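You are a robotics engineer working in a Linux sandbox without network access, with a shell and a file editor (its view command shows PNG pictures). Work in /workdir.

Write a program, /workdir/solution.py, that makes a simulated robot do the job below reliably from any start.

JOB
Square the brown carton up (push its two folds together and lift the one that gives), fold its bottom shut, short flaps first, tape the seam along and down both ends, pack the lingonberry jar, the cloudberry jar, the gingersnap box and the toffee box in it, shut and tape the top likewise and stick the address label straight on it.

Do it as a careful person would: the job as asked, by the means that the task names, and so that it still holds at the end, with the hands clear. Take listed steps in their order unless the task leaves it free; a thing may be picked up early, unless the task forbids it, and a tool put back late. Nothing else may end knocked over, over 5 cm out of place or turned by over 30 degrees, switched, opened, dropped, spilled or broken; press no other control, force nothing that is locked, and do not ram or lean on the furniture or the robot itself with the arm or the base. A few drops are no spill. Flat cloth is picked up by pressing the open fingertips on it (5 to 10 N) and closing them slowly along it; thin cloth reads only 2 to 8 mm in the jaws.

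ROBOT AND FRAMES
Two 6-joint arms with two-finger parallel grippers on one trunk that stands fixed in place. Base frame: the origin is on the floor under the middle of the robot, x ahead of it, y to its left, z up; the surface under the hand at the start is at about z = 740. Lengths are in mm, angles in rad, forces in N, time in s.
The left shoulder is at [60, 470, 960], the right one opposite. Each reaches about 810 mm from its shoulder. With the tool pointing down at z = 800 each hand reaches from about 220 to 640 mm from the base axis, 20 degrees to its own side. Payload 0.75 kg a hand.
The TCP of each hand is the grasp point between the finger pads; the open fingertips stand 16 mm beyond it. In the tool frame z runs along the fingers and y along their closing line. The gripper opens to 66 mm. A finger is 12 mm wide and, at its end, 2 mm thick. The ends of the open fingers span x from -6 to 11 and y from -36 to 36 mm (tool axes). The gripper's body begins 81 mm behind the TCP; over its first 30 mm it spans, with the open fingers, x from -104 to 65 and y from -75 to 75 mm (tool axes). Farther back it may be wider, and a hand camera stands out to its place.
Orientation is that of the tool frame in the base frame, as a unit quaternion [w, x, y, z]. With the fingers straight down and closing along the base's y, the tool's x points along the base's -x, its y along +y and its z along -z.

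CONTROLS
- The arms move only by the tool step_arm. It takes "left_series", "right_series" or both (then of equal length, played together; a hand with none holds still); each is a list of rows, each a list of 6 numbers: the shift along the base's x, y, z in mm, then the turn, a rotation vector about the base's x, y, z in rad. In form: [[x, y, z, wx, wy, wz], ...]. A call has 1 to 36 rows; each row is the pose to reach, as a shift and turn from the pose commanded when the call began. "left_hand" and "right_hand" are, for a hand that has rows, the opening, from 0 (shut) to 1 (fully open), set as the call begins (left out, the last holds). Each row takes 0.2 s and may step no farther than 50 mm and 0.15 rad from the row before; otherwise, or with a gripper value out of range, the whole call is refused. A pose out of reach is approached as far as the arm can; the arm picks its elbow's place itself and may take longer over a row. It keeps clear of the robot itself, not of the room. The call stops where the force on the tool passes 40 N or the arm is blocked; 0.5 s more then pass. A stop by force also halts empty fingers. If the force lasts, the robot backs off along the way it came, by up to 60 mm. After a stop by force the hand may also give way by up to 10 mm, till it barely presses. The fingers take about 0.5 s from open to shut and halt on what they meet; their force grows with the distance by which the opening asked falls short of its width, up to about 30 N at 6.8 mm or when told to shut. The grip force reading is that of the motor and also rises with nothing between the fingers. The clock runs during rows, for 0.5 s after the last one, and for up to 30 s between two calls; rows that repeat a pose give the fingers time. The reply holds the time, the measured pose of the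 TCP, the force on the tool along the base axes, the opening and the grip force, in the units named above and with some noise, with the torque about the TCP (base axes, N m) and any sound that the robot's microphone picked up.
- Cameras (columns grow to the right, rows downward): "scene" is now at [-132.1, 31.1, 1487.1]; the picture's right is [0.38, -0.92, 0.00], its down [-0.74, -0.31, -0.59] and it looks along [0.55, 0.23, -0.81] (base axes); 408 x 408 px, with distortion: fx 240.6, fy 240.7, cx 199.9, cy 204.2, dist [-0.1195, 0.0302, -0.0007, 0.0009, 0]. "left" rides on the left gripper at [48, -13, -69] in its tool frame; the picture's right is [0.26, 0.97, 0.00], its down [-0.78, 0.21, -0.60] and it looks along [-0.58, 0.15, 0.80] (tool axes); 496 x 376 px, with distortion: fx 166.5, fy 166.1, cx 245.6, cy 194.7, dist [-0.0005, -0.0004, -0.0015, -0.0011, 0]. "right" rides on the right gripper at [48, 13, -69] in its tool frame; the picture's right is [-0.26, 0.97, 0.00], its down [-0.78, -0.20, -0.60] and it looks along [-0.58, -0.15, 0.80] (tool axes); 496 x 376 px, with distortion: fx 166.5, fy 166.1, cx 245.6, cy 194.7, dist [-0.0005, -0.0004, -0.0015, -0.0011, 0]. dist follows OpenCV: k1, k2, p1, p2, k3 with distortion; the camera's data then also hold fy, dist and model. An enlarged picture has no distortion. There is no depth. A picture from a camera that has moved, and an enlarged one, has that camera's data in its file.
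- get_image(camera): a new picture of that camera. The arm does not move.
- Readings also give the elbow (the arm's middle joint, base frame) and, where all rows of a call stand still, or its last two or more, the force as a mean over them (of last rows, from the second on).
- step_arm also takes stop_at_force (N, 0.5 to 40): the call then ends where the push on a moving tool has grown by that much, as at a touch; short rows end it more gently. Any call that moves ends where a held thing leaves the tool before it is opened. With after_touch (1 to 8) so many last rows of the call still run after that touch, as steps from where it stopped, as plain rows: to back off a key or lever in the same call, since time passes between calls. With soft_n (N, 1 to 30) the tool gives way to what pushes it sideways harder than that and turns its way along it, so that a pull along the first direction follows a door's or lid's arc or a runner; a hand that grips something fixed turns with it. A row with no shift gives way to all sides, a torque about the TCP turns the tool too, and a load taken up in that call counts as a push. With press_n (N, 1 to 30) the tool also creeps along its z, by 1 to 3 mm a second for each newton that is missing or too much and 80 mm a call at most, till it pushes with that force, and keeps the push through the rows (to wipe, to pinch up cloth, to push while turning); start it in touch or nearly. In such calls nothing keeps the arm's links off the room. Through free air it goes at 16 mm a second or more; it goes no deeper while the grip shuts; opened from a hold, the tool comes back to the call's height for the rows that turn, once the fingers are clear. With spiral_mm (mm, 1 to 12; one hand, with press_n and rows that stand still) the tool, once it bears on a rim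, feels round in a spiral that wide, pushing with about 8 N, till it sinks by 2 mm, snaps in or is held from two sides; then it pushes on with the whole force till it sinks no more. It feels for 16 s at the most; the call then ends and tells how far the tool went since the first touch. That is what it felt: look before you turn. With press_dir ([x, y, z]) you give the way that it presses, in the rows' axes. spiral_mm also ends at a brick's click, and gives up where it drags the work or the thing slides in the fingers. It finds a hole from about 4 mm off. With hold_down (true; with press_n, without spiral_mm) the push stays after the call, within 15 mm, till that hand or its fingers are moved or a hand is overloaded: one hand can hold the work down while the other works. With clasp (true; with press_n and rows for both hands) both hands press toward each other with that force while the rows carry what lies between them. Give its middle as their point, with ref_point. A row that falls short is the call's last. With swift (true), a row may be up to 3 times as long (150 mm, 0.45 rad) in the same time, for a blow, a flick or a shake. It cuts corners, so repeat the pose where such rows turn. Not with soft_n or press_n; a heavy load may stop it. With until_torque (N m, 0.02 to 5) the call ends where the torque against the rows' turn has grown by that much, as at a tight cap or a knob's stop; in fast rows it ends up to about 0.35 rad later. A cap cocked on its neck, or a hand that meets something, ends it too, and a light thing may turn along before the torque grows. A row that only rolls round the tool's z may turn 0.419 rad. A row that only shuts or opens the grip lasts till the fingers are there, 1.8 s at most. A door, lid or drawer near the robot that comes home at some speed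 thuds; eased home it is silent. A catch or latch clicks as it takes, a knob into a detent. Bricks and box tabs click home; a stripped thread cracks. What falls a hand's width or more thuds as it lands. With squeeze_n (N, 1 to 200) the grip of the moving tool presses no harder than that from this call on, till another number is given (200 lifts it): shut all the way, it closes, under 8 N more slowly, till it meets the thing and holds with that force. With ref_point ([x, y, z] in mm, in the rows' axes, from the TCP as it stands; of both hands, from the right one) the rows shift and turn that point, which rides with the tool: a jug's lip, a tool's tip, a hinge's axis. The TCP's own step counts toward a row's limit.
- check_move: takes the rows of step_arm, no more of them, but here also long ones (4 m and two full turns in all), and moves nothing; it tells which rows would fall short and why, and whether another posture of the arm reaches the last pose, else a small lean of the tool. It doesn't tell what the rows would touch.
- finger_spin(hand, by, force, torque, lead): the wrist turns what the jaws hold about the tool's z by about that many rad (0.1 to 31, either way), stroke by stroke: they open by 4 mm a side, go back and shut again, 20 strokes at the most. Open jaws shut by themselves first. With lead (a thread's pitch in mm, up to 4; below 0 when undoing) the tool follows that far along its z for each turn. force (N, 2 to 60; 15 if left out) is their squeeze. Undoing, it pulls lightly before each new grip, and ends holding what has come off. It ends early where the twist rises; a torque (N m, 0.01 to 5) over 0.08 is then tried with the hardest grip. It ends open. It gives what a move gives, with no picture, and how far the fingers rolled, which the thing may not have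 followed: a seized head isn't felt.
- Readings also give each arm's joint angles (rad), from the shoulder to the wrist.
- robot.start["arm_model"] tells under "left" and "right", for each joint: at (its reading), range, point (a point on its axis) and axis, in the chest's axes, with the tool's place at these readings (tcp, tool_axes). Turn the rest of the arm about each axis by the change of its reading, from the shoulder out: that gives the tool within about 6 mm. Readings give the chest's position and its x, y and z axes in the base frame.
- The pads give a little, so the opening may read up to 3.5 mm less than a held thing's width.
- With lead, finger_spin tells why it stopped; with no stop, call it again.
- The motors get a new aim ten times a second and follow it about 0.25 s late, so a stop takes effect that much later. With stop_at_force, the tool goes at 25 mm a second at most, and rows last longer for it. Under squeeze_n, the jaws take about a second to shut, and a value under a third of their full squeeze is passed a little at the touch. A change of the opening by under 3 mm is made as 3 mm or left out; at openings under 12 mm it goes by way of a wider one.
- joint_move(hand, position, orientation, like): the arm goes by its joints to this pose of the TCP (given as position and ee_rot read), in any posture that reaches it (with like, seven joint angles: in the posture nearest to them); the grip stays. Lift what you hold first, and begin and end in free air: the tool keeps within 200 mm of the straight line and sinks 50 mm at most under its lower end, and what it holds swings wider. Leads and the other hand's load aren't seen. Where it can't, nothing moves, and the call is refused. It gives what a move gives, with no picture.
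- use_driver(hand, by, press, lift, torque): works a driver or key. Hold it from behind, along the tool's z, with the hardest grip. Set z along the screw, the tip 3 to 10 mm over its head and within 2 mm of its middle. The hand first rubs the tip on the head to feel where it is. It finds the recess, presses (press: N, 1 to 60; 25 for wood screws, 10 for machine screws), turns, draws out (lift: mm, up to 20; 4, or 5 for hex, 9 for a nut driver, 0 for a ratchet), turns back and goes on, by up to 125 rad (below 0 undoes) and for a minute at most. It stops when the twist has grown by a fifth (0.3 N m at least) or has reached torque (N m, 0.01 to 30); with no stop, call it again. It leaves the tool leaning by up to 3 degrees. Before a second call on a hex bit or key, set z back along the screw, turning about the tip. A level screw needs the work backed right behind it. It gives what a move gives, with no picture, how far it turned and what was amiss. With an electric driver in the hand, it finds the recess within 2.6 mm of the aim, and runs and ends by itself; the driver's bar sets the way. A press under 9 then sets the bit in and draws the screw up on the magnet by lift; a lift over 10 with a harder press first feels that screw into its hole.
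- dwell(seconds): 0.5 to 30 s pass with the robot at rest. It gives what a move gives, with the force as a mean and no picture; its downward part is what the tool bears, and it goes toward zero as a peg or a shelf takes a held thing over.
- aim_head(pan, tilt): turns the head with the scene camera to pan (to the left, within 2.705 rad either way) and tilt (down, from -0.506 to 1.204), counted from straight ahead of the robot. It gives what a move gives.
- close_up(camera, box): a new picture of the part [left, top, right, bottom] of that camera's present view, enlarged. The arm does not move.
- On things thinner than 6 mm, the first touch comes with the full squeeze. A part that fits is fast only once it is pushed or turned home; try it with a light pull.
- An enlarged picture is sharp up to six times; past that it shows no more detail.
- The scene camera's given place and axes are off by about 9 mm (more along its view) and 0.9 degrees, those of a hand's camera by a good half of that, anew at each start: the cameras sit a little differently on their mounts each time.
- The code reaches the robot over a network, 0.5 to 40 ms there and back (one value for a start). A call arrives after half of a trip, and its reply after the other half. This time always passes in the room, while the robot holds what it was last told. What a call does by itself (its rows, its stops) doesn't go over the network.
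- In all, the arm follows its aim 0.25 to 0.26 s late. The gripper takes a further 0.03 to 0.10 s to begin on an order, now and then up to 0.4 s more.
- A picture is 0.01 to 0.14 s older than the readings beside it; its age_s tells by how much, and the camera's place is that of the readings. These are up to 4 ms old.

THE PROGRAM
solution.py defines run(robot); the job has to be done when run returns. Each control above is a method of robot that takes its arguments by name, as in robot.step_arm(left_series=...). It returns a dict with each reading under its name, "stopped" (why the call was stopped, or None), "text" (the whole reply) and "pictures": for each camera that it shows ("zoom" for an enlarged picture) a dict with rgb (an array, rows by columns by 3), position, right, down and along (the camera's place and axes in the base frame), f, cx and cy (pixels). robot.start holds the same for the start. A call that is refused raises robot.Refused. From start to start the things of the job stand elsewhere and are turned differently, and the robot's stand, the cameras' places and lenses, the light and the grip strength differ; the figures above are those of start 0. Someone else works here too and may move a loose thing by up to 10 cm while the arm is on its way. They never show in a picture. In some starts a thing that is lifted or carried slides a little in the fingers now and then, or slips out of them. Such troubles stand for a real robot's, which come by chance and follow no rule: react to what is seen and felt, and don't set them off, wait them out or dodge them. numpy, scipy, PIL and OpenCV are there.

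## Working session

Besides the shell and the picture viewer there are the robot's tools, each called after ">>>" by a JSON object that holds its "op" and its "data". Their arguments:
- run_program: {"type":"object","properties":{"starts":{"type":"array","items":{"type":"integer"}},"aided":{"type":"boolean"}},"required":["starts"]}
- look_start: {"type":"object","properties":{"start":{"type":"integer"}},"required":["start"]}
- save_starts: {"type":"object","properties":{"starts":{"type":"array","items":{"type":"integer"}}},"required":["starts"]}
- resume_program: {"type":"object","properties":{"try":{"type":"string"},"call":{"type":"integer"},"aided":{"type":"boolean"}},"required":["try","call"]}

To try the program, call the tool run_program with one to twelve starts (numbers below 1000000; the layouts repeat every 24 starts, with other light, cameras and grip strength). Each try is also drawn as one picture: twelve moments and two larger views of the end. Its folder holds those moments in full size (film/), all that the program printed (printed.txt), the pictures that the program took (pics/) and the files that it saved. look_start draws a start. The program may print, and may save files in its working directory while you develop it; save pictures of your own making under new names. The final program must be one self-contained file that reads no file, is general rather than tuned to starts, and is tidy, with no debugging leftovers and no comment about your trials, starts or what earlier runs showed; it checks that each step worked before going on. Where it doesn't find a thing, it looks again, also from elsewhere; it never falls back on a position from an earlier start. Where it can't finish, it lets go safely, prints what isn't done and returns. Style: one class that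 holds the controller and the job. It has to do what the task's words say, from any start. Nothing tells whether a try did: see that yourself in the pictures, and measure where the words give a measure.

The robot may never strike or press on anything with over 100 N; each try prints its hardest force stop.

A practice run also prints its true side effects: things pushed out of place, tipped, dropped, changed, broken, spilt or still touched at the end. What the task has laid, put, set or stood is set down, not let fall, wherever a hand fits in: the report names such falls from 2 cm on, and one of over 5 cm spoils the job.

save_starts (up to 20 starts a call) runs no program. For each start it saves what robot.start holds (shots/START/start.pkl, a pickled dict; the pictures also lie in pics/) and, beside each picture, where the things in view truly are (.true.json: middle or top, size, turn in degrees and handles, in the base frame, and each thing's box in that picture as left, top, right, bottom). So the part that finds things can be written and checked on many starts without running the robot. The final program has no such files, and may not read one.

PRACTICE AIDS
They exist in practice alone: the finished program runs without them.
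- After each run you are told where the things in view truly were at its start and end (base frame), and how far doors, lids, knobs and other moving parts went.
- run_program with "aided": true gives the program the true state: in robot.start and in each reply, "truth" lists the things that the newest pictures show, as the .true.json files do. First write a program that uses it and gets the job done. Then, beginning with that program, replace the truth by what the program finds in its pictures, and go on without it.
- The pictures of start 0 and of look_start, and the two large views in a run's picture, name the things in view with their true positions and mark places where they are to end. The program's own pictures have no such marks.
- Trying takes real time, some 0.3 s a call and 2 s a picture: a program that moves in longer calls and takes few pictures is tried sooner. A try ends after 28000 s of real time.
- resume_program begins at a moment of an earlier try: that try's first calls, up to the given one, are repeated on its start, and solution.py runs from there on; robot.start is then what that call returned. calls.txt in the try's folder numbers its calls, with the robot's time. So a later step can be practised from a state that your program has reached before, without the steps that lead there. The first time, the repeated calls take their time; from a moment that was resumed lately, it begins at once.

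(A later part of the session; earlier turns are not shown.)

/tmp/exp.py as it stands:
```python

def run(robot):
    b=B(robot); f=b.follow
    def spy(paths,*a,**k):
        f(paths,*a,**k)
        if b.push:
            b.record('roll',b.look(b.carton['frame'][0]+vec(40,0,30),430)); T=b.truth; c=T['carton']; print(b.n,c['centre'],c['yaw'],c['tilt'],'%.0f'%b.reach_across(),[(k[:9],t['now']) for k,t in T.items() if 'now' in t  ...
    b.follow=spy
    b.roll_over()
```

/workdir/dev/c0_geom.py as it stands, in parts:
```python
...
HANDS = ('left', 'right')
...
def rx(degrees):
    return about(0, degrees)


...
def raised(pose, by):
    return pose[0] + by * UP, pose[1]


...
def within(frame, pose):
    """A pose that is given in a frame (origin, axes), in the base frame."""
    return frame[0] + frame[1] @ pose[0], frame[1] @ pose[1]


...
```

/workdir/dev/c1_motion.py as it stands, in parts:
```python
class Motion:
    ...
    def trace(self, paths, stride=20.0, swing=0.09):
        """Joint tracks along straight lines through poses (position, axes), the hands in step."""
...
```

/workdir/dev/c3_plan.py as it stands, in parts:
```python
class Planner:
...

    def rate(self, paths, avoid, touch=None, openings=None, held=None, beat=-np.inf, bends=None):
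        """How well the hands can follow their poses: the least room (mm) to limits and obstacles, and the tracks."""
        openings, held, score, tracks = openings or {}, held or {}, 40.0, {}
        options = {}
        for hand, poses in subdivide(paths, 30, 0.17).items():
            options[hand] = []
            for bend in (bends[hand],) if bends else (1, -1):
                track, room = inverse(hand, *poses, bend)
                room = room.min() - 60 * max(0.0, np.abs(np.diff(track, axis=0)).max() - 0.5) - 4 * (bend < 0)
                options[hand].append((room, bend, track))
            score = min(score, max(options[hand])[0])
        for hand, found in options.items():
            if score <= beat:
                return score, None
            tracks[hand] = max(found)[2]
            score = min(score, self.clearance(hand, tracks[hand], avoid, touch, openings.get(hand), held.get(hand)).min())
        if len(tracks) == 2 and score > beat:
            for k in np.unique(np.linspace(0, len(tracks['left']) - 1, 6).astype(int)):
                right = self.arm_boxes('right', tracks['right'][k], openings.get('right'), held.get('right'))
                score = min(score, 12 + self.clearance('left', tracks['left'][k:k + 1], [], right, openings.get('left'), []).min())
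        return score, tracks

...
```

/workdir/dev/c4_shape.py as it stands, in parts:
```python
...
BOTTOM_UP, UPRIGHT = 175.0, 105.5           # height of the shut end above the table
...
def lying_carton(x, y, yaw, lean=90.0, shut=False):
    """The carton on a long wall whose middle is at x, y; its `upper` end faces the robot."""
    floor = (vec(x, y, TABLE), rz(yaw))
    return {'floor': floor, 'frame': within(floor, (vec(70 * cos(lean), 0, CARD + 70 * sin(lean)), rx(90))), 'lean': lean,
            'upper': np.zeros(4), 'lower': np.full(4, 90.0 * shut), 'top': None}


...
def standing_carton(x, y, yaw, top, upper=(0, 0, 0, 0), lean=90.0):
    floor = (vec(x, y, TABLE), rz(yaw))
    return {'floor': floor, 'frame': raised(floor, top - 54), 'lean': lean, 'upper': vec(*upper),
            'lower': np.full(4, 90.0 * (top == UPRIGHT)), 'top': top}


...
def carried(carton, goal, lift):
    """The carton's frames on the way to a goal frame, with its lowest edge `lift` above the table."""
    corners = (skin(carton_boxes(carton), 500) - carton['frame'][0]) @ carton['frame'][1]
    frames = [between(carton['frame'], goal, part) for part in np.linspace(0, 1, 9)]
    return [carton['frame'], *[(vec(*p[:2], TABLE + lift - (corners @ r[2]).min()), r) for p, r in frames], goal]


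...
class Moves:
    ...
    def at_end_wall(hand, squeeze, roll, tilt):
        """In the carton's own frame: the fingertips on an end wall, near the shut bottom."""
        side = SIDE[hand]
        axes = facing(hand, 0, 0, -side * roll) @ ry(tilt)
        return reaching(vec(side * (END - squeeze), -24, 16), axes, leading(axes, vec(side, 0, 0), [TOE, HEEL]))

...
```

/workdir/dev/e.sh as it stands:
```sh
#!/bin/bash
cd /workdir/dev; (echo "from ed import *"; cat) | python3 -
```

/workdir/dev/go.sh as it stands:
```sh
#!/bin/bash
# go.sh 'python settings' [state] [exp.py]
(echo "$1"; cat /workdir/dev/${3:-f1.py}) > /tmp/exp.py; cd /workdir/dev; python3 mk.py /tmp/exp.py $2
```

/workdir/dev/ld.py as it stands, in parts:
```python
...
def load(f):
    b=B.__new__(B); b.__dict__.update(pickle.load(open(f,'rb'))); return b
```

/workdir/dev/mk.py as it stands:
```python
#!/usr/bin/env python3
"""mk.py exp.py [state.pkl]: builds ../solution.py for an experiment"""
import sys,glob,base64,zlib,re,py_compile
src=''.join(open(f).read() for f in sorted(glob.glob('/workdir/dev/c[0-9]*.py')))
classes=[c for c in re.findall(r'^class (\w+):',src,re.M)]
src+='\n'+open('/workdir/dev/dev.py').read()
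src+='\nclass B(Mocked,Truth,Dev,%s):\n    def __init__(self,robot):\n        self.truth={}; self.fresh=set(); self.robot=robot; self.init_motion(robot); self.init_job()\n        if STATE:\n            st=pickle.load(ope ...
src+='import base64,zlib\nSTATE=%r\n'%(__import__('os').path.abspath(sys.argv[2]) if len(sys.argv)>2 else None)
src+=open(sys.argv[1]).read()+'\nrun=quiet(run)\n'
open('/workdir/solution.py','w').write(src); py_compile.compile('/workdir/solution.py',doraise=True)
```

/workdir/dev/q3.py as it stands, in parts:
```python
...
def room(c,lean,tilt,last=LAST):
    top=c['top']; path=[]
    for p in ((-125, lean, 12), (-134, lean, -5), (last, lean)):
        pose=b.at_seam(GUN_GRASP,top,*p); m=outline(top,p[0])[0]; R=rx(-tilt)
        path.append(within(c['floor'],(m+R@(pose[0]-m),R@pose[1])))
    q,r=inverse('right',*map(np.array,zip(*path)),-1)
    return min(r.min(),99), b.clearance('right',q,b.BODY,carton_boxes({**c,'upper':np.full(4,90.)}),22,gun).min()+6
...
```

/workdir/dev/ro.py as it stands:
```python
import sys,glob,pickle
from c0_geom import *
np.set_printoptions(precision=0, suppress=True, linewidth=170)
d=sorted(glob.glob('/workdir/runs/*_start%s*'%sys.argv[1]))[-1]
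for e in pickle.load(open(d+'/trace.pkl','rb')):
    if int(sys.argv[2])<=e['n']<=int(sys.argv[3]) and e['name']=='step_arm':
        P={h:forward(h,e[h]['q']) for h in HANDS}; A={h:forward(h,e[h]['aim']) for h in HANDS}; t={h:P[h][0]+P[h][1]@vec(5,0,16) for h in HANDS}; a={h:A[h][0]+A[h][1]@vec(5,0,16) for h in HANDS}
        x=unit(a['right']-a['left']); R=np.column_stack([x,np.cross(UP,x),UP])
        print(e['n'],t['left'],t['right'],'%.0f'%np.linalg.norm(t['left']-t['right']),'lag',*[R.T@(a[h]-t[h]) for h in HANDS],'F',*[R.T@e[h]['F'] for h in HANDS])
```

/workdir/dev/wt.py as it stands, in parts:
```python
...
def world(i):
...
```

View /workdir/pics/m.png

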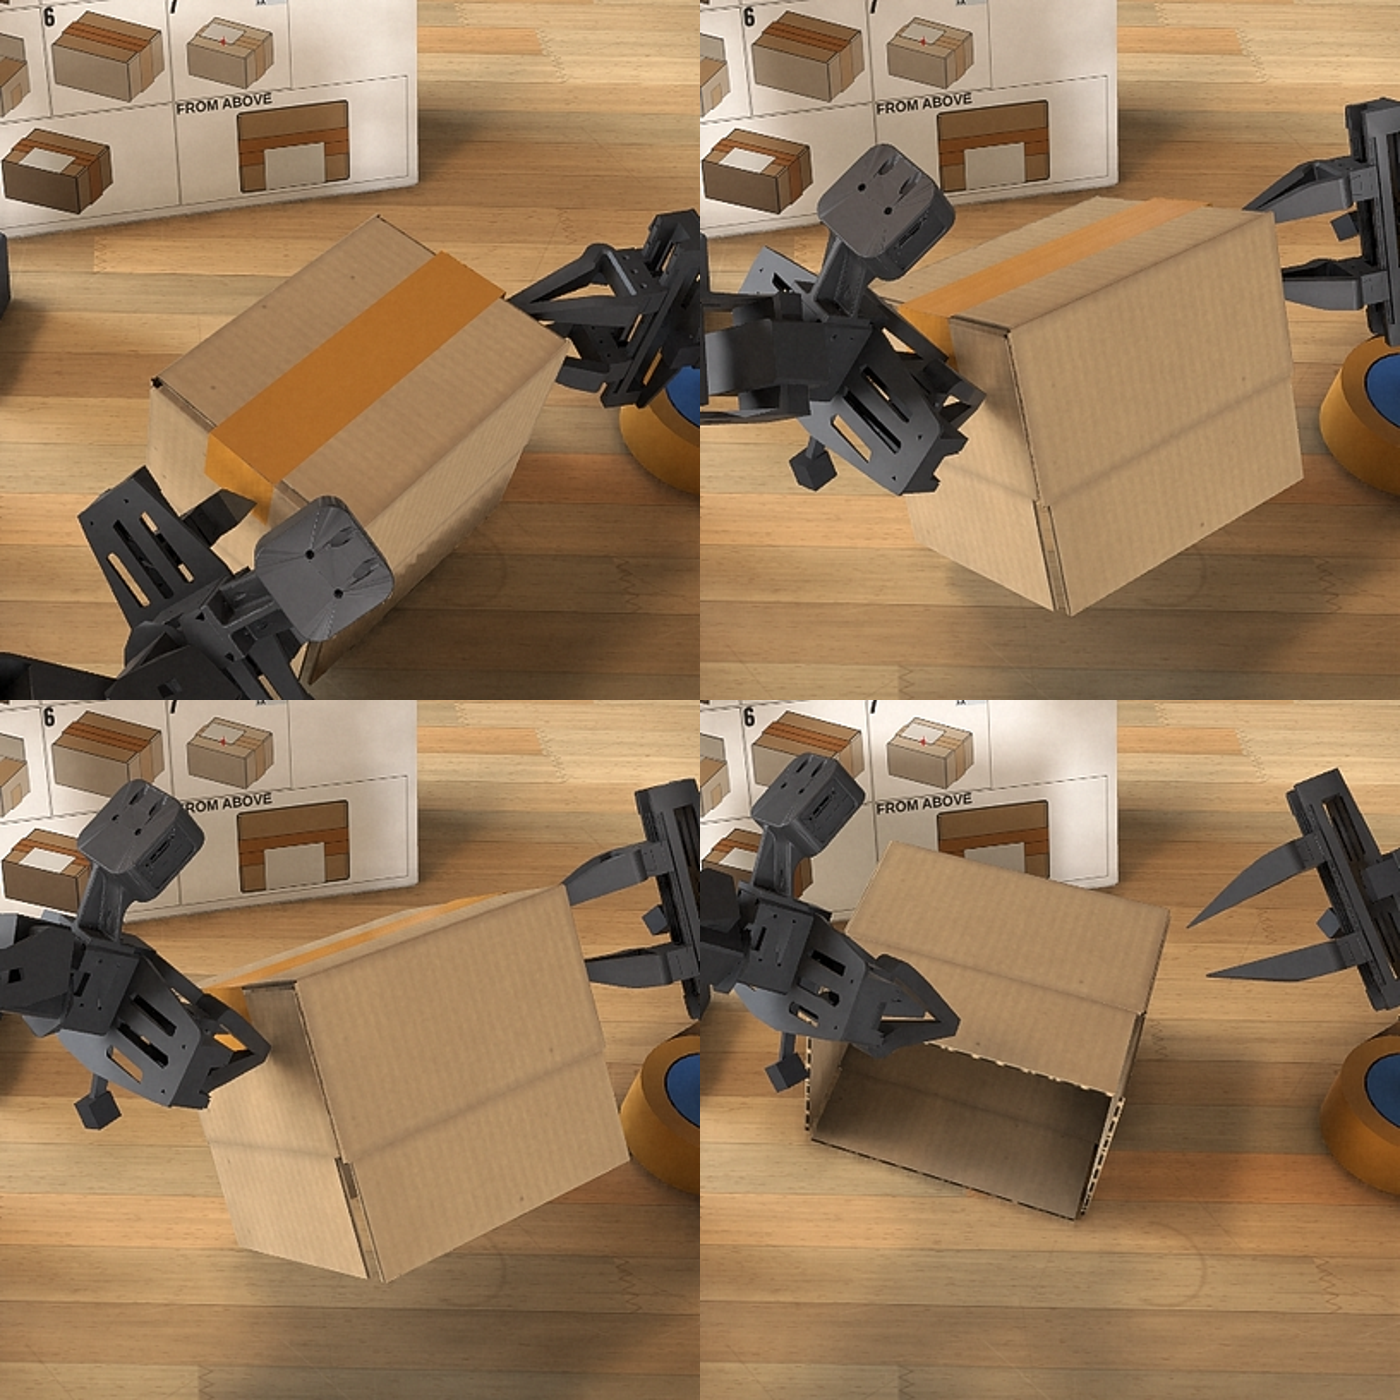

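```bash
cd /workdir/dev; for s in 101 104 110 98; do echo "--- $s"; grep -A4 "roll_over" ../runs/087_start$s/log.txt | cut -c1-160; done; grep -l "roll_over\|turn the carton" ../runs/0[5-8]*/log.txt | head -20
```

```text
--- 101
== 349 roll_over 611s cpu 55
375 662s carton 450 0.07 [ 404. -122.] -39 lean 94 [90. 90. 90. 90.] | err [ 66. -74.] 84 tilt 180 lean 88 [1. 0. 0. 0.]
377 662s carton 800 0.25 [513. -56.] -32 lean 90 [1. 2. 9. 2.] | err [-50. -20.] 92 tilt 180 lean 88 [1. 0. 0. 0.]
379 662s carton 1300 0.59 [ 501. -110.] -123 lean 91 [ 3. -1. -1. -1.] | err [ 2. -0.] 0 tilt 180 lean 88 [1. 0. 0. 0.]
== 379 stand_up 662s cpu 63
--- 104
== 226 roll_over 460s cpu 65
258 515s carton 450 0.70 [ 450. -165.] -70 lean 93 [-3. -1.  2. -1.] | err [8. 0.] 0 tilt 180 lean 87 [0. 0. 1. 0.]
== 258 stand_up 515s cpu 68
   way right 3.5s [-12 -21 106   0  96 -12] [ 30  20 119  -6  37  14]
260   confirm 0.15  err [39. -0.] 6 tilt 175 lean 87 [ 5.  2. 11.  0.]
--- 110
== 225 roll_over 459s cpu 67
   pick turn the carton over 4 {'left': (30, 24), 'right': (90, 24)}
255 511s carton 450 0.70 [453. -61.] -70 lean 93 [ 3. -0.  0. -1.] | err [7. 0.] 0 tilt 180 lean 87 [1. 0. 1. 0.]
== 255 stand_up 511s cpu 71
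271 546s carton 450 0.57 [ 361. -139.] -50 lean 93 [ 0. -0.  0. -1.] | err [2. 2.] -0 tilt 90 lean 93 [1. 0. 1. 0.]
--- 98
== 314 roll_over 612s cpu 59
   pick turn the carton over 5 {'left': (30, 33), 'right': (90, 33)}
339 662s carton 450 0.19 [ 406. -124.] -28 lean 90 [89. 90. 91. 89.] | err [  35. -130.] 91 tilt 180 lean 90 [ 1.  0.  0. -0.]
341 662s carton 800 0.62 [ 537. -154.] -118 lean 89 [ 2. -1.  1. -1.] | err [-1.  0.] 0 tilt 180 lean 90 [ 1.  0.  0. -0.]
== 341 stand_up 662s cpu 66
../runs/067_start125/log.txt
../runs/068_start125/log.txt
../runs/069_start125/log.txt
../runs/070_start125/log.txt
../runs/071_start125/log.txt
../runs/072_start125/log.txt
../runs/078_start133/log.txt
../runs/080_start133/log.txt
../runs/081_start135/log.txt
../runs/087_start101/log.txt
../runs/087_start104/log.txt
../runs/087_start110/log.txt
../runs/087_start98/log.txt
../runs/088_start98/log.txt
```

```bash
cd /workdir/dev; python3 ro.py 101 354 372; echo;  python3 ro.py 110 232 250; grep -A4 "== 258" ../runs/087_start104/log.txt | cut -c1-150; grep -B3 "== 349" ../runs/087_start101/log.txt | cut -c1-150
```

```text
355 [267. -41. 913.] [ 422. -241.  915.] 253 lag [-2. -1. -1.] [1. 1. 2.] F [ 4. -1.  4.] [1. 1. 2.]
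357 [266. -41. 873.] [ 424. -241.  878.] 255 lag [-1. -0. -0.] [ 0. -0. -1.] F [ 3. -2.  4.] [-5. -8.  6.]
358 [278. -58. 873.] [ 411. -225.  877.] 214 lag [ 0.  0. -1.] [-1.  0. -0.] F [-12.   5.   4.] [ 6.  8. -8.]
359 [276. -61. 875.] [ 408. -228.  879.] 212 lag [-1.  4. -2.] [-2.  4. -2.] F [-25.   7.   4.] [17.  5. -8.]
360 [277. -62. 892.] [ 408. -229.  894.] 212 lag [-3.  4. -4.] [-3.  5. -2.] F [-18.   2.  -8.] [ 20.   8. -10.]
361 [286. -59. 917.] [ 411. -229.  910.] 212 lag [-3.  5. -7.] [-2.  6. -2.] F [-1. -7. -5.] [19.  6. -9.]
362 [299. -54. 932.] [ 417. -229.  920.] 212 lag [-3.  2. -8.] [-3.  6. -3.] F [ 1. -5. -3.] [14. -2. -8.]
363 [313. -50. 943.] [ 424. -230.  924.] 212 lag [ -5.   1. -12.] [-4.  5. -4.] F [-0. -3. -4.] [16. -1. -9.]
364 [325. -45. 937.] [ 426. -226.  924.] 208 lag [-4.  1. -7.] [ 0.  5. -6.] F [-11.  -0.   2.] [ 3. -0. -6.]
365 [337. -42. 929.] [ 424. -214.  916.] 193 lag [-5.  2. -9.] [14.  6. -8.] F [-11.  -3.   3.] [ -2. -10.   3.]
366 [340. -40. 926.] [ 435. -221.  909.] 205 lag [-5. -0. -6.] [ 2. -1. -1.] F [ 3. -0.  4.] [-4. -8.  3.]
367 [329. -16. 923.] [ 444. -242.  908.] 254 lag [-1. -1. -1.] [ 1. -0. -1.] F [14. -0. -4.] [-6. -9.  3.]
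368 [330. -15. 972.] [ 445. -243.  957.] 256 lag [-1. -3.  1.] [-0. -0. -1.] F [-1.  1. -7.] [-1.  0. -7.]
369 [364.   4. 982.] [ 445. -243.  958.] 261 lag [-0. -0. -1.] [ 0. -1. -1.] F [ 0.  2. -6.] [-0. -0. -7.]
371 [ 295.  521. 1074.] [ 446. -243.  960.] 787 lag [ 1. -0. -0.] [ 0. -1. -4.] F [ 2. -2. -8.] [-0.  2. -5.]
372 [ 295.  521. 1075.] [ 632. -445. 1095.] 1024 lag [ 1. -0. -1.] [ 1. -1. -0.] F [ 1.  1. -6.] [ 4. 13. -1.]

233 [257.  -6. 873.] [ 414. -207.  880.] 256 lag [ 1. -0. -1.] [ 1. -0. -3.] F [ 2. -0.  5.] [-4. -9.  6.]
234 [256. -10. 875.] [ 416. -208.  876.] 254 lag [-2.  4. -2.] [-0. -1.  1.] F [-8.  4.  3.] [-4. -8.  6.]
235 [259.  -5. 871.] [ 414. -209.  876.] 256 lag [ 1. -2.  2.] [0. 1. 1.] F [ 1. -1.  4.] [  6.   8. -10.]
236 [271. -26. 873.] [ 402. -192.  875.] 212 lag [-1.  1. -1.] [-1. -1.  2.] F [-9.  4.  3.] [  6.   8. -10.]
237 [272. -29. 875.] [ 400. -194.  875.] 209 lag [-4.  3. -2.] [-2.  3.  2.] F [-20.   4.   5.] [16.  9. -9.]
238 [273. -29. 896.] [ 399. -195.  889.] 209 lag [-5.  1. -8.] [-2.  4.  3.] F [-14.   1.  -8.] [17.  9. -8.]
239 [282. -28. 917.] [ 402. -200.  907.] 209 lag [-3.  2. -8.] [-1.  7.  1.] F [-1. -6. -5.] [13.  7. -9.]
240 [296. -27. 931.] [ 410. -203.  917.] 210 lag [-4. -1. -7.] [-2.  5. -0.] F [-8. -4. -6.] [10. -1. -9.]
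241 [309. -29. 941.] [ 418. -207.  922.] 209 lag [ -6.   1. -11.] [-3.  4. -2.] F [-14.  -1.  -7.] [13. -0. -9.]
242 [321. -28. 937.] [ 425. -210.  920.] 210 lag [-5.  2. -8.] [-4.  3. -3.] F [-20.   0.   3.] [12. -2. -9.]
243 [336. -26. 928.] [ 431. -213.  913.] 210 lag [-4. -0. -8.] [-3.  3. -4.] F [-19.  -2.   4.] [  7. -10.   3.]
244 [353. -27. 916.] [ 433. -206.  899.] 196 lag [ -7.  -2. -12.] [ 9.  2. -6.] F [-9. -4.  3.] [-4. -9.  5.]
245 [350. -25. 910.] [ 441. -212.  894.] 209 lag [-4. -1. -7.] [-1. -3. -1.] F [1. 1. 3.] [ -4. -10.   4.]
246 [340.  -1. 906.] [ 448. -232.  893.] 255 lag [-0. -1. -1.] [ 0. -1. -1.] F [11.  2. -6.] [ -4. -10.   3.]
247 [341.  -2. 958.] [ 449. -233.  941.] 255 lag [-2. -1. -3.] [-1. -2.  1.] F [-1.  0. -7.] [-1. -1. -8.]
248 [467.  84. 986.] [ 449. -232.  942.] 320 lag [-4. -2. -0.] [ 0. -2. -1.] F [ 1.  4. -4.] [-1.  1. -7.]
250 [ 297.  519. 1076.] [ 450. -233.  944.] 779 lag [-1. -1. -2.] [-0. -3. -2.] F [ 2.  3. -4.] [ 1.  2. -7.]
== 258 stand_up 515s cpu 68
   way right 3.5s [-12 -21 106   0  96 -12] [ 30  20 119  -6  37  14]
260   confirm 0.15  err [39. -0.] 6 tilt 175 lean 87 [ 5.  2. 11.  0.]
Mishap: the carton has been moved.
269 533s carton 450 0.70 [ 449. -122.] -76 lean 93 [-2. -1.  3.  0.] | err [6. 1.] 0 tilt 180 lean 87 [1. 2. 2. 1.]
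345    see15 gun 0.13 [ 412. -495.] [  5. -70.   0.] 44 tilt 0
347    see150 gun 0.85 [ 408. -420.] [1. 4. 0.] 0 tilt 0
348 611s carton 450 0.48 [ 360. -128.] -52 lean 88 [90. 90. 90. 90.] | err [0. 1.] 0 tilt 90 lean 88 [90. 96. 90. 91.]
== 349 roll_over 611s cpu 55
```

```bash
cd /workdir/dev; python3 ro.py 104 236 250; grep -h "turn the carton\|roll" ../runs/0{67,68,69,70,71,72,78,80,81}_start*/log.txt | cut -c1-160; python3 - <<'EOF'
import pickle
from c0_geom import *
np.set_printoptions(precision=0, suppress=True, linewidth=170)
for e in pickle.load(open('/workdir/runs/088_start98/trace.pkl','rb')):
    if 323<=e['n']<=334 and e['name']=='step_arm': print(e['n'],*[np.degrees(e[h]['q']) for h in HANDS],*[e[h]['w'] for h in HANDS])
EOF
```

```text
236 [274. -35. 874.] [ 405. -252.  877.] 254 lag [-1.  0. -2.] [1. 0. 0.] F [-3.  2. -7.] [-4. -6.  7.]
237 [284. -54. 873.] [ 397. -235.  878.] 213 lag [-1.  1. -2.] [-3. -1. -1.] F [-12.   2.   4.] [  8.   7. -11.]
238 [281. -57. 873.] [ 395. -237.  878.] 213 lag [-2.  5. -2.] [-3.  2. -1.] F [-25.   1.   6.] [16.  6. -8.]
239 [281. -57. 889.] [ 393. -237.  893.] 212 lag [-2.  5. -2.] [-3.  3. -0.] F [ -2.  -3. -10.] [17.  9. -9.]
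240 [296. -59. 912.] [ 405. -241.  910.] 213 lag [-2.  5. -6.] [-3.  4. -2.] F [-19.  -2.  -9.] [12. -1. -8.]
241 [312. -59. 927.] [ 417. -244.  920.] 212 lag [-2.  4. -7.] [-3.  4. -2.] F [-19.  -1.  -8.] [ 12.  -0. -10.]
242 [331. -60. 932.] [ 430. -247.  923.] 212 lag [-3.  3. -6.] [-3.  4. -3.] F [-26.  -2.   5.] [ 15.  -2. -10.]
243 [352. -58. 929.] [ 442. -249.  923.] 212 lag [-3. -2. -4.] [-3.  4. -5.] F [-23.  -2.   4.] [ 10. -11.   3.]
244 [370. -57. 920.] [ 455. -251.  915.] 212 lag [-1. -3. -3.] [-2.  4. -6.] F [-21.  -3.   4.] [  7. -13.   2.]
245 [389. -58. 905.] [ 469. -254.  900.] 212 lag [-2. -3. -4.] [-3.  3. -7.] F [-23.  -3.   4.] [  6. -14.   1.]
246 [408. -58. 883.] [ 482. -256.  880.] 211 lag [-2. -6. -4.] [-2.  3. -6.] F [-23.  -5.   6.] [  6. -15.   2.]
247 [426. -58. 855.] [ 497. -258.  856.] 212 lag [-1. -7. -3.] [-2.  0. -7.] F [-22.  -6.   6.] [  6. -14.   2.]
248 [428. -58. 844.] [ 498. -258.  841.] 211 lag [-2. -8. -7.] [-2. -1. -8.] F [-23.  -4.   7.] [10. -8.  4.]
249 [426. -59. 841.] [ 500. -258.  835.] 213 lag [-2. -7. -5.] [-3. -2. -2.] F [-3. -1.  3.] [ -2. -15.   4.]
250 [414. -39. 838.] [ 503. -276.  835.] 254 lag [-1. -1. -2.] [ 1. -0. -1.] F [ 11.   4. -10.] [ -7. -14.   4.]
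140  grasp: roller [188.4  36.3  -6.5] turn [-0.  -1.2  0.8] q [  5.  10. 141. -29. -65.  58.] w 21.7
188  grasp: roller [183.7  45.3 -14.2] turn [0.  1.3 2.4] q [  95.   37.   61.   86.  -65. -147.] w 22.0
193  grasp: roller [181.6  36.  -10.7] turn [0.  1.3 0.8] q [-33.  21. 108.  42.  95. 127.] w 21.7
turn the carton over {'left': (30, 24), 'right': (90, 24)} 11
215 rolled 376s ([452.4, -91.9, 885.0], np.float64(-78.6), 180) baBF=90 baW=89 frBF=90 frTF=0 leBF=90 leTF=0 leW=90 riTF=0 riW=90
saved roll at call 227
== roll done, cpu 3
turn the carton over {'left': (30, 24), 'right': (90, 24)} 11
turn the carton over {'left': (10, 24), 'right': (90, 24)} 11
turn the carton over {'left': (10, 24), 'right': (90, 24)} 11
turn the carton over {'left': (30, 24), 'right': (90, 24)} 6
turn the carton over {'left': (10, 24), 'right': (90, 24)} 10
saved roll at call 229
== roll done, cpu 2
164  grasp: roller [175.2  30.7   4.2] turn [-0.  -1.   0.4] q [ 10.   6. 148. -13. -65.  51.] w 22.0
151  grasp: roller [185.2  34.3  -3.2] turn [-0.  -1.1  0.3] q [ -9.  18. 126. -57. -69.  74.] w 21.7
196  grasp: roller [181.6  37.6 -11.2] turn [0.  2.3 2.1] q [ 100.   10.  105.   76.  -62. -127.] w 22.0
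204  grasp: roller [181.8  34.5   3.3] turn [-0.  -2.   0.8] q [-41.  26. 100.  30. 105. 118.] w 21.7
turn the carton over {'left': (30, 33), 'right': (90, 33)} -1
saved roll at call 236
== roll done, cpu 5
435  grasp: roller [185.2  37.   -1.8] turn [-0.  -1.4  1.1] q [-10.  35. 114. -59. -74.  71.] w 21.7
483  grasp: roller [179.8  48.2  -4.8] turn [0.  0.2 5.3] q [ 94.   0. 123.  65. -57. -98.] w 22.4
491  grasp: roller [182.9  32.8  12.5] turn [-0.  -4.8  0.2] q [-42.  25. 101.  31. 104. 114.] w 21.7
150  grasp: roller [176.3  35.7  55.2] turn [ -0.1 -20.9   0.5] q [ 11.   8. 144. -10. -63.  50.] w 21.8
189  grasp: roller [184.4  31.3   1.1] turn [ 0.  -3.  -0.2] q [  5.   4. 151. -18. -67.  52.] w 22.0
166  grasp: roller [187.1  32.5  -3.1] turn [-0.  -1.6  0. ] q [ 14.   4. 152.   5. -66.  43.] w 22.0
turn the carton over {'left': (30, 33), 'right': (90, 33)} -1
167  grasp: roller [139.3  35.  125.4] turn [ -0.2 -45.6   0.6] q [  5.  10. 158. -12. -78.  57.] w 21.8
145  grasp: roller [182.1  32.7  -1.4] turn [-0.  -2.3  0.2] q [ -3.  12. 154. -24. -77.  61.] w 22.0
195  grasp: roller [173.6  69.   -5.1] turn [-0.  -0.4 11.2] q [  92.   48.   44.   89.  -73. -161.] w 24.5
203  grasp: roller [182.6  35.    4.1] turn [-0.  -3.   0.7] q [-31.  14. 120.  49.  86. 118.] w 22.0
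turn the carton over {'left': (30, 24), 'right': (90, 33)} 16
saved roll at call 239
== roll done, cpu 6
186  grasp: roller [183.1  30.6  -3.5] turn [ 0.  -1.7 -0.2] q [-15.  -5. 166. -31. -74.  54.] w 21.8
323 [ 85.  38.  89. -84.  48.  82.] [  2.  43. 106. -98. -95. -60.] 32.0 31.9
324 [ 85.  37.  89. -83.  48.  80.] [  2.  41. 106. -98. -95. -58.] 32.0 31.9
326 [ 80.  30.  91. -78.  36.  78.] [  1.  37. 106. -99. -92. -43.] 32.0 31.9
328 [ 73.  26.  93. -67.  23.  71.] [   1.   34.  105. -101.  -89.  -28.] 32.0 31.9
330 [ 66.  24.  93. -38.  11.  47.] [   1.   32.  102. -104.  -87.  -13.] 32.0 31.9
332 [ 59.  26.  91.  37.  10. -24.] [   0.   32.   99. -108.  -85.    1.] 32.0 31.9
334 [ 52.  30.  88.  73.  20. -53.] [   3.   34.   94. -112.  -85.   16.] 32.0 31.9
```

```bash
cd /workdir/dev; python3 - <<'EOF'
import pickle
from c0_geom import *
np.set_printoptions(precision=0, suppress=True, linewidth=170)
for s,a,b in ((101,361,365),(110,240,244),(104,239,246)):
  for e in pickle.load(open('/workdir/runs/087_start%d/trace.pkl'%s,'rb')):
    if a<=e['n']<=b and e['name']=='step_arm': print(s,e['n'],*[np.degrees(e[h]['q']) for h in HANDS])
EOF
sed -n 142,176p c0_geom.py
```

```text
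101 361 [ 77.  24. 108.  63. -33. -66.] [  4.  32. 117. -92. -86. -48.]
101 362 [ 72.  20. 110.  54. -22. -52.] [  4.  28. 116. -95. -83. -33.]
101 363 [ 66.  18. 110.  23. -15. -16.] [  5.  25. 115. -98. -79. -18.]
101 364 [ 60.  19. 110. -28. -16.  41.] [   6.   24.  112. -102.  -77.   -3.]
101 365 [ 55.  22. 109. -50. -25.  68.] [   8.   25.  108. -107.  -76.   11.]
110 240 [ 71.  17. 116.  46. -23. -45.] [  8.  33. 110. -97. -88. -31.]
110 241 [ 65.  15. 115.  15. -16.  -9.] [  8.  31. 109. -99. -86. -17.]
110 242 [ 59.  17. 114. -29. -18.  41.] [   8.   30.  107. -101.  -84.   -3.]
110 243 [ 53.  20. 112. -51. -26.  68.] [   8.   31.  104. -105.  -83.   10.]
110 244 [ 48.  26. 109. -58. -36.  81.] [   9.   33.  101. -107.  -82.   22.]
104 239 [ 73.  30. 117.  19. -48. -21.] [  3.  34. 126. -85. -88. -70.]
104 240 [ 69.  27. 116.  11. -41.  -6.] [  3.  28. 125. -87. -83. -53.]
104 241 [ 64.  25. 114.  -1. -37.  13.] [  2.  25. 122. -91. -79. -36.]
104 242 [ 59.  26. 112. -15. -37.  34.] [  2.  23. 118. -97. -77. -19.]
104 243 [ 55.  28. 109. -26. -39.  54.] [   3.   23.  112. -103.  -76.   -2.]
104 244 [ 51.  32. 106. -35. -43.  70.] [   3.   26.  106. -109.  -76.   13.]
104 245 [ 48.  37. 101. -40. -48.  84.] [   4.   30.   98. -115.  -77.   28.]
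104 246 [ 45.  44.  96. -44. -53.  96.] [   4.   36.   91. -119.  -80.   41.]
def inverse(hand, position, axes, bend):
    """Joint angles for tool poses, with the wrist bent to the side `bend`, and how far (in mm) they are from a limit."""
    w = position - 200 * axes[..., 2] - shoulder_of(hand)
    upper, crank, length = math.hypot(60, 300), math.atan2(60, 300), np.linalg.norm(w, axis=-1)
    span = np.clip(length, 50, upper + 299.9)
    yaw = np.arctan2(w[..., 1], w[..., 0])
    q2 = (np.arctan2(np.hypot(w[..., 0], w[..., 1]), w[..., 2]) - crank
          - np.arccos((upper**2 + span**2 - 9e4) / (2 * upper * span)))
    q3 = math.pi + crank - np.arccos((upper**2 + 9e4 - span**2) / (600 * upper))
    m = np.swapaxes(rz(np.degrees(yaw)) @ ry(np.degrees(q2 + q3) - 90), -1, -2) @ axes @ FLANGE.T
    q = np.stack([SIDE[hand] * yaw, q2, q3, SIDE[hand] * np.arctan2(bend * m[..., 1, 0], -bend * m[..., 2, 0]),
                  bend * np.arccos(np.clip(m[..., 0, 0], -1, 1)),
                  SIDE[hand] * np.arctan2(bend * m[..., 0, 1], bend * m[..., 0, 2])], axis=-1)
    free = np.minimum(q - JOINT_RANGE[:, 0], JOINT_RANGE[:, 1] - q).min(axis=-1)
    reach = upper + 286 - length
    return q, np.minimum(np.minimum(reach, 0.4 * reach), 150 * np.minimum(free - 0.06, np.abs(q[..., 4]) - 0.1))


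def subdivide(paths, stride, swing):
    """Poses along straight lines through each hand's poses, the hands in step: positions and axes."""
    length = max(len(p) for p in paths.values())
    lines = {}
    for hand, path in paths.items():
        path = list(path) + [path[-1]] * (length + (length == 1) - len(path))
        p, r = np.array([x[0] for x in path]), np.array([x[1] for x in path])
        lines[hand] = p, r, np.diff(p, axis=0), turn_of(r[1:] @ np.swapaxes(r[:-1], 1, 2))
    counts = np.max([np.maximum(np.linalg.norm(d, axis=1) / stride, np.linalg.norm(w, axis=1) / swing)
                     for _, _, d, w in lines.values()], axis=0)
    counts = np.maximum(1, np.ceil(counts - 1e-6)).astype(int)
    leg = np.r_[0, np.repeat(np.arange(len(counts)), counts)]
    part = np.concatenate([[0]] + [np.arange(1, n + 1) / n for n in counts])[:, None]
    return {h: (p[leg] + d[leg] * part, Rotation.from_rotvec(w[leg] * part).as_matrix() @ r[leg])
            for h, (p, r, d, w) in lines.items()}
```

```bash
cd /workdir/dev; cat wt.py | head -40; ./e.sh <<'EOF'
sub('c3_plan.py','beat=-np.inf, bends=None):\n        """How well the hands can follow their poses: the least room (mm) to limits and obstacles, and the tracks."""','beat=-np.inf, bends=None, kink=-1.0):\n        """How well the hands can follow their poses: the least room (mm) to limits and obstacles, and the tracks.\n        The wrists have to stay bent by `kink`."""')
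sub('c3_plan.py','room = room.min() - 60 * max(0.0, np.abs(np.diff(track, axis=0)).max() - 0.5) - 4 * (bend < 0)','room = room.min() - 60 * max(0.0, np.abs(np.diff(track, axis=0)).max() - 0.5) - 4 * (bend < 0)\n                room = min(room, 80 * (np.abs(track[:, 4]).min() - kink))')
EOF
./go.sh 'UNTIL=None'; cat > q6.py <<'EOF'
from wt import *
b=world(14)
for (x,y,w),(u,v,t) in (((360,-130,-50),(420,-160,-70)),((360,-130,-50),(450,-130,-50)),((340,-100,-50),(420,-100,-70)),((380,-160,-58),(440,-160,-85)),((380,-60,-42),(440,-90,-70))):
    c=standing_carton(x,y,w,BOTTOM_UP,(90,)*4); goal=lying_carton(u,v,t,shut=True)
    frames=carried(c,(goal['frame'][0],goal['frame'][1]@rx(180)),16)
    print((x,y,w),(u,v,t))
    for hand in HANDS:
        out=[]
        for tilt in (-36,-24,-12,0,12,24,36,45):
            for roll in range(-180,180,30):
                loose=b.at_end_wall(hand,-22,roll,tilt)
                path=[within(frames[0],loose),*[within(f,b.at_end_wall(hand,0,roll,tilt)) for f in frames],within(frames[-1],loose)]
                s,tr=b.rate({hand:[raised(path[0],40),*path,raised(path[-1],40)]},b.BODY,[],{hand:32},beat=0,kink=0.4)
                if s>0: out.append((round(s),roll,tilt,int(np.degrees(tr[hand][:,4]).round()[np.abs(tr[hand][:,4]).argmin()])))
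        print('  ',hand,sorted(out)[::-1][:9])
EOF
python3 q6.py
```

```text
"""truth worlds for offline planning"""
import runpy,sys,json,pickle,glob,subprocess
import numpy as np
src=''.join(open(f).read() for f in sorted(glob.glob('/workdir/dev/c[0-9]*.py')))
import re
exec(compile(src,'src','exec'))
np.set_printoptions(precision=1, suppress=True, linewidth=170)
Off=type('Off',tuple(globals()[c] for c in re.findall(r'^class (\w+):',src,re.M)[::-1]),{})
LEAF={0:(175,116,318,117),1:(241,96,385,83),2:(185,92,325,71),3:(218,71,362,50),4:(215,94,357,80),5:(216,85,357,86),6:(218,64,358,80),7:(234,104,378,84),8:(233,55,372,90),9:(215,87,357,89),10:(210,107,348,81),11:(184,105,322,122),12:(172,100,307,128),13:(255,103,395,77),14:(176,52,318,75),15:(217,113,355,96),16:(253,88,394,98),17:(215,107,355,103),18:(162,81,302,63),19:(166,85,306,104),20:(230,78,370,80),21:(250,52,395,53),22:(235,82,376,101),23:(172,65,312,78)}
def truth(i):
    th={}
    for c in('scene','left','right'):
        for t in json.load(open(f'/workdir/shots/{i}/pics/000_{c}.true.json'))['things']: th[t['name'].replace('brown carton ','').replace('brown ','')]=t
    f=glob.glob(f'/workdir/runs/*_start{96+i}/survey.pkl')
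    if f: th.update(pickle.load(open(f[0],'rb'))['truth'])
    return th
def world(i):
    T=truth(i); b=Off(); b.world={}; b.things={}; b.wood={}; b.grasp=None; b.opening=dict.fromkeys(HANDS,66.); b.held={h:[] for h in HANDS}; b.T=T
    fr=lambda t:(vec(*t['centre']),rz(t['yaw']))
    b.set_thing('board',fr(T['preserve board']))
    for k in ITEMS: b.set_thing(k,fr(T[k]))
    l=T['address label']; b.set_thing('label',fr(l))
    c=T.get('carton') or {'centre':[T['inside top']['centre'][0]+45,T['inside top']['centre'][1],742],'yaw':T['inside top']['yaw']}; b.c0=c
    g=T.get('blue tape gun') or {'centre':[c['centre'][0]+25,c['centre'][1]-365,769],'yaw':5}; b.gun=fr(g); b.set_thing('gun',b.gun)
    if i in LEAF:
        u=LEAF[i]; p,q=vec(900-3*u[1],700-3*u[0],TABLE),vec(900-3*u[3],700-3*u[2],TABLE)
    else: p,q=vec(c['centre'][0]+235,c['centre'][1]+170,TABLE),vec(c['centre'][0]+235,c['centre'][1]-250,TABLE)
    b.world['leaflet']=placed(((p+q)/2,rz(bearing(q-p))@rx(-15)),[block((-215,0,0),(215,20,280))])
    return b
def diag(b,paths,touch=None,openings={},held={},without=()):
    out=[]; tr={}
    for h,poses in subdivide(paths,30,.17).items():
        o=[inverse(h,*poses,bd) for bd in(1,-1)]; k=int(o[1][1].min()-4>o[0][1].min()); q,room=o[k]; tr[h]=q; j=room.argmin()
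        s='%s%s room %.0f@%d/%d q%s'%(h[0],'+-'[k],room.min(),j,len(room),np.degrees(q[j]).round().astype(int))
        for n,bx in [('body',b.BODY),('table',[])]+[(n,v) for n,v in b.world.items() if n not in without]:
            c=b.clearance(h,q,bx,[] if touch is not None else None,openings.get(h),held.get(h))
            t=b.clearance(h,q,[],[] if touch is not None else None,openings.get(h),held.get(h))
            if c.min()<20 and (n=='table' or c.min()<t.min()): s+=' %s %.0f@%d'%(n[:6],c.min(),c.argmin())
        if touch: c=b.clearance(h,q,[],touch,openings.get(h),held.get(h)); s+=' touch %.0f@%d'%(c.min(),c.argmin())
        out.append(s)
(360, -130, -50) (420, -160, -70)
   left [(5, 30, 45, 26), (1, 30, 12, -30)]
   right [(40, -90, -36, 74), (33, 90, 45, -64), (33, -60, -36, 65), (28, -90, -24, 85), (27, -60, -24, 78), (26, -120, -24, 89), (23, 90, 36, -74), (22, -120, -36, 77), (18, 0, 0, 102)]
(360, -130, -50) (450, -130, -50)
   left [(1, 30, 12, -41), (1, 0, 24, -24)]
   right [(13, -60, -36, 80)]
(340, -100, -50) (420, -100, -70)
   left []
   right [(40, -90, -36, 69), (37, 90, 45, -59), (33, -60, -36, 60), (29, 90, 36, -69), (28, -90, -24, 81), (27, -60, -24, 73), (24, -120, -24, 85), (18, -30, -12, 86), (18, -120, -36, 73)]
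(380, -160, -58) (440, -160, -85)
   left [(10, 0, 0, -44), (7, 90, 0, -44), (4, 30, 12, -26), (4, 0, 12, -30), (3, 60, 45, 30), (2, 90, -12, -55), (1, 90, 12, -29)]
   right [(40, -90, -36, 65), (40, -120, -36, 74), (34, 90, 45, -56), (33, -60, -36, 55), (28, -90, -24, 74), (28, -150, -24, 86), (27, 60, 36, -74), (27, 60, 24, -86), (27, -60, -24, 68)]
(380, -60, -42) (440, -90, -70)
   left [(3, 30, 45, 25), (1, 30, 12, -31)]
   right [(33, -90, -36, 73), (29, 90, 45, -63), (27, 90, 36, -72), (27, -90, -24, 82), (15, -60, -36, 60), (15, -120, -24, 91), (9, -120, -36, 78), (8, -60, -24, 73), (4, 90, 24, -82)]
```

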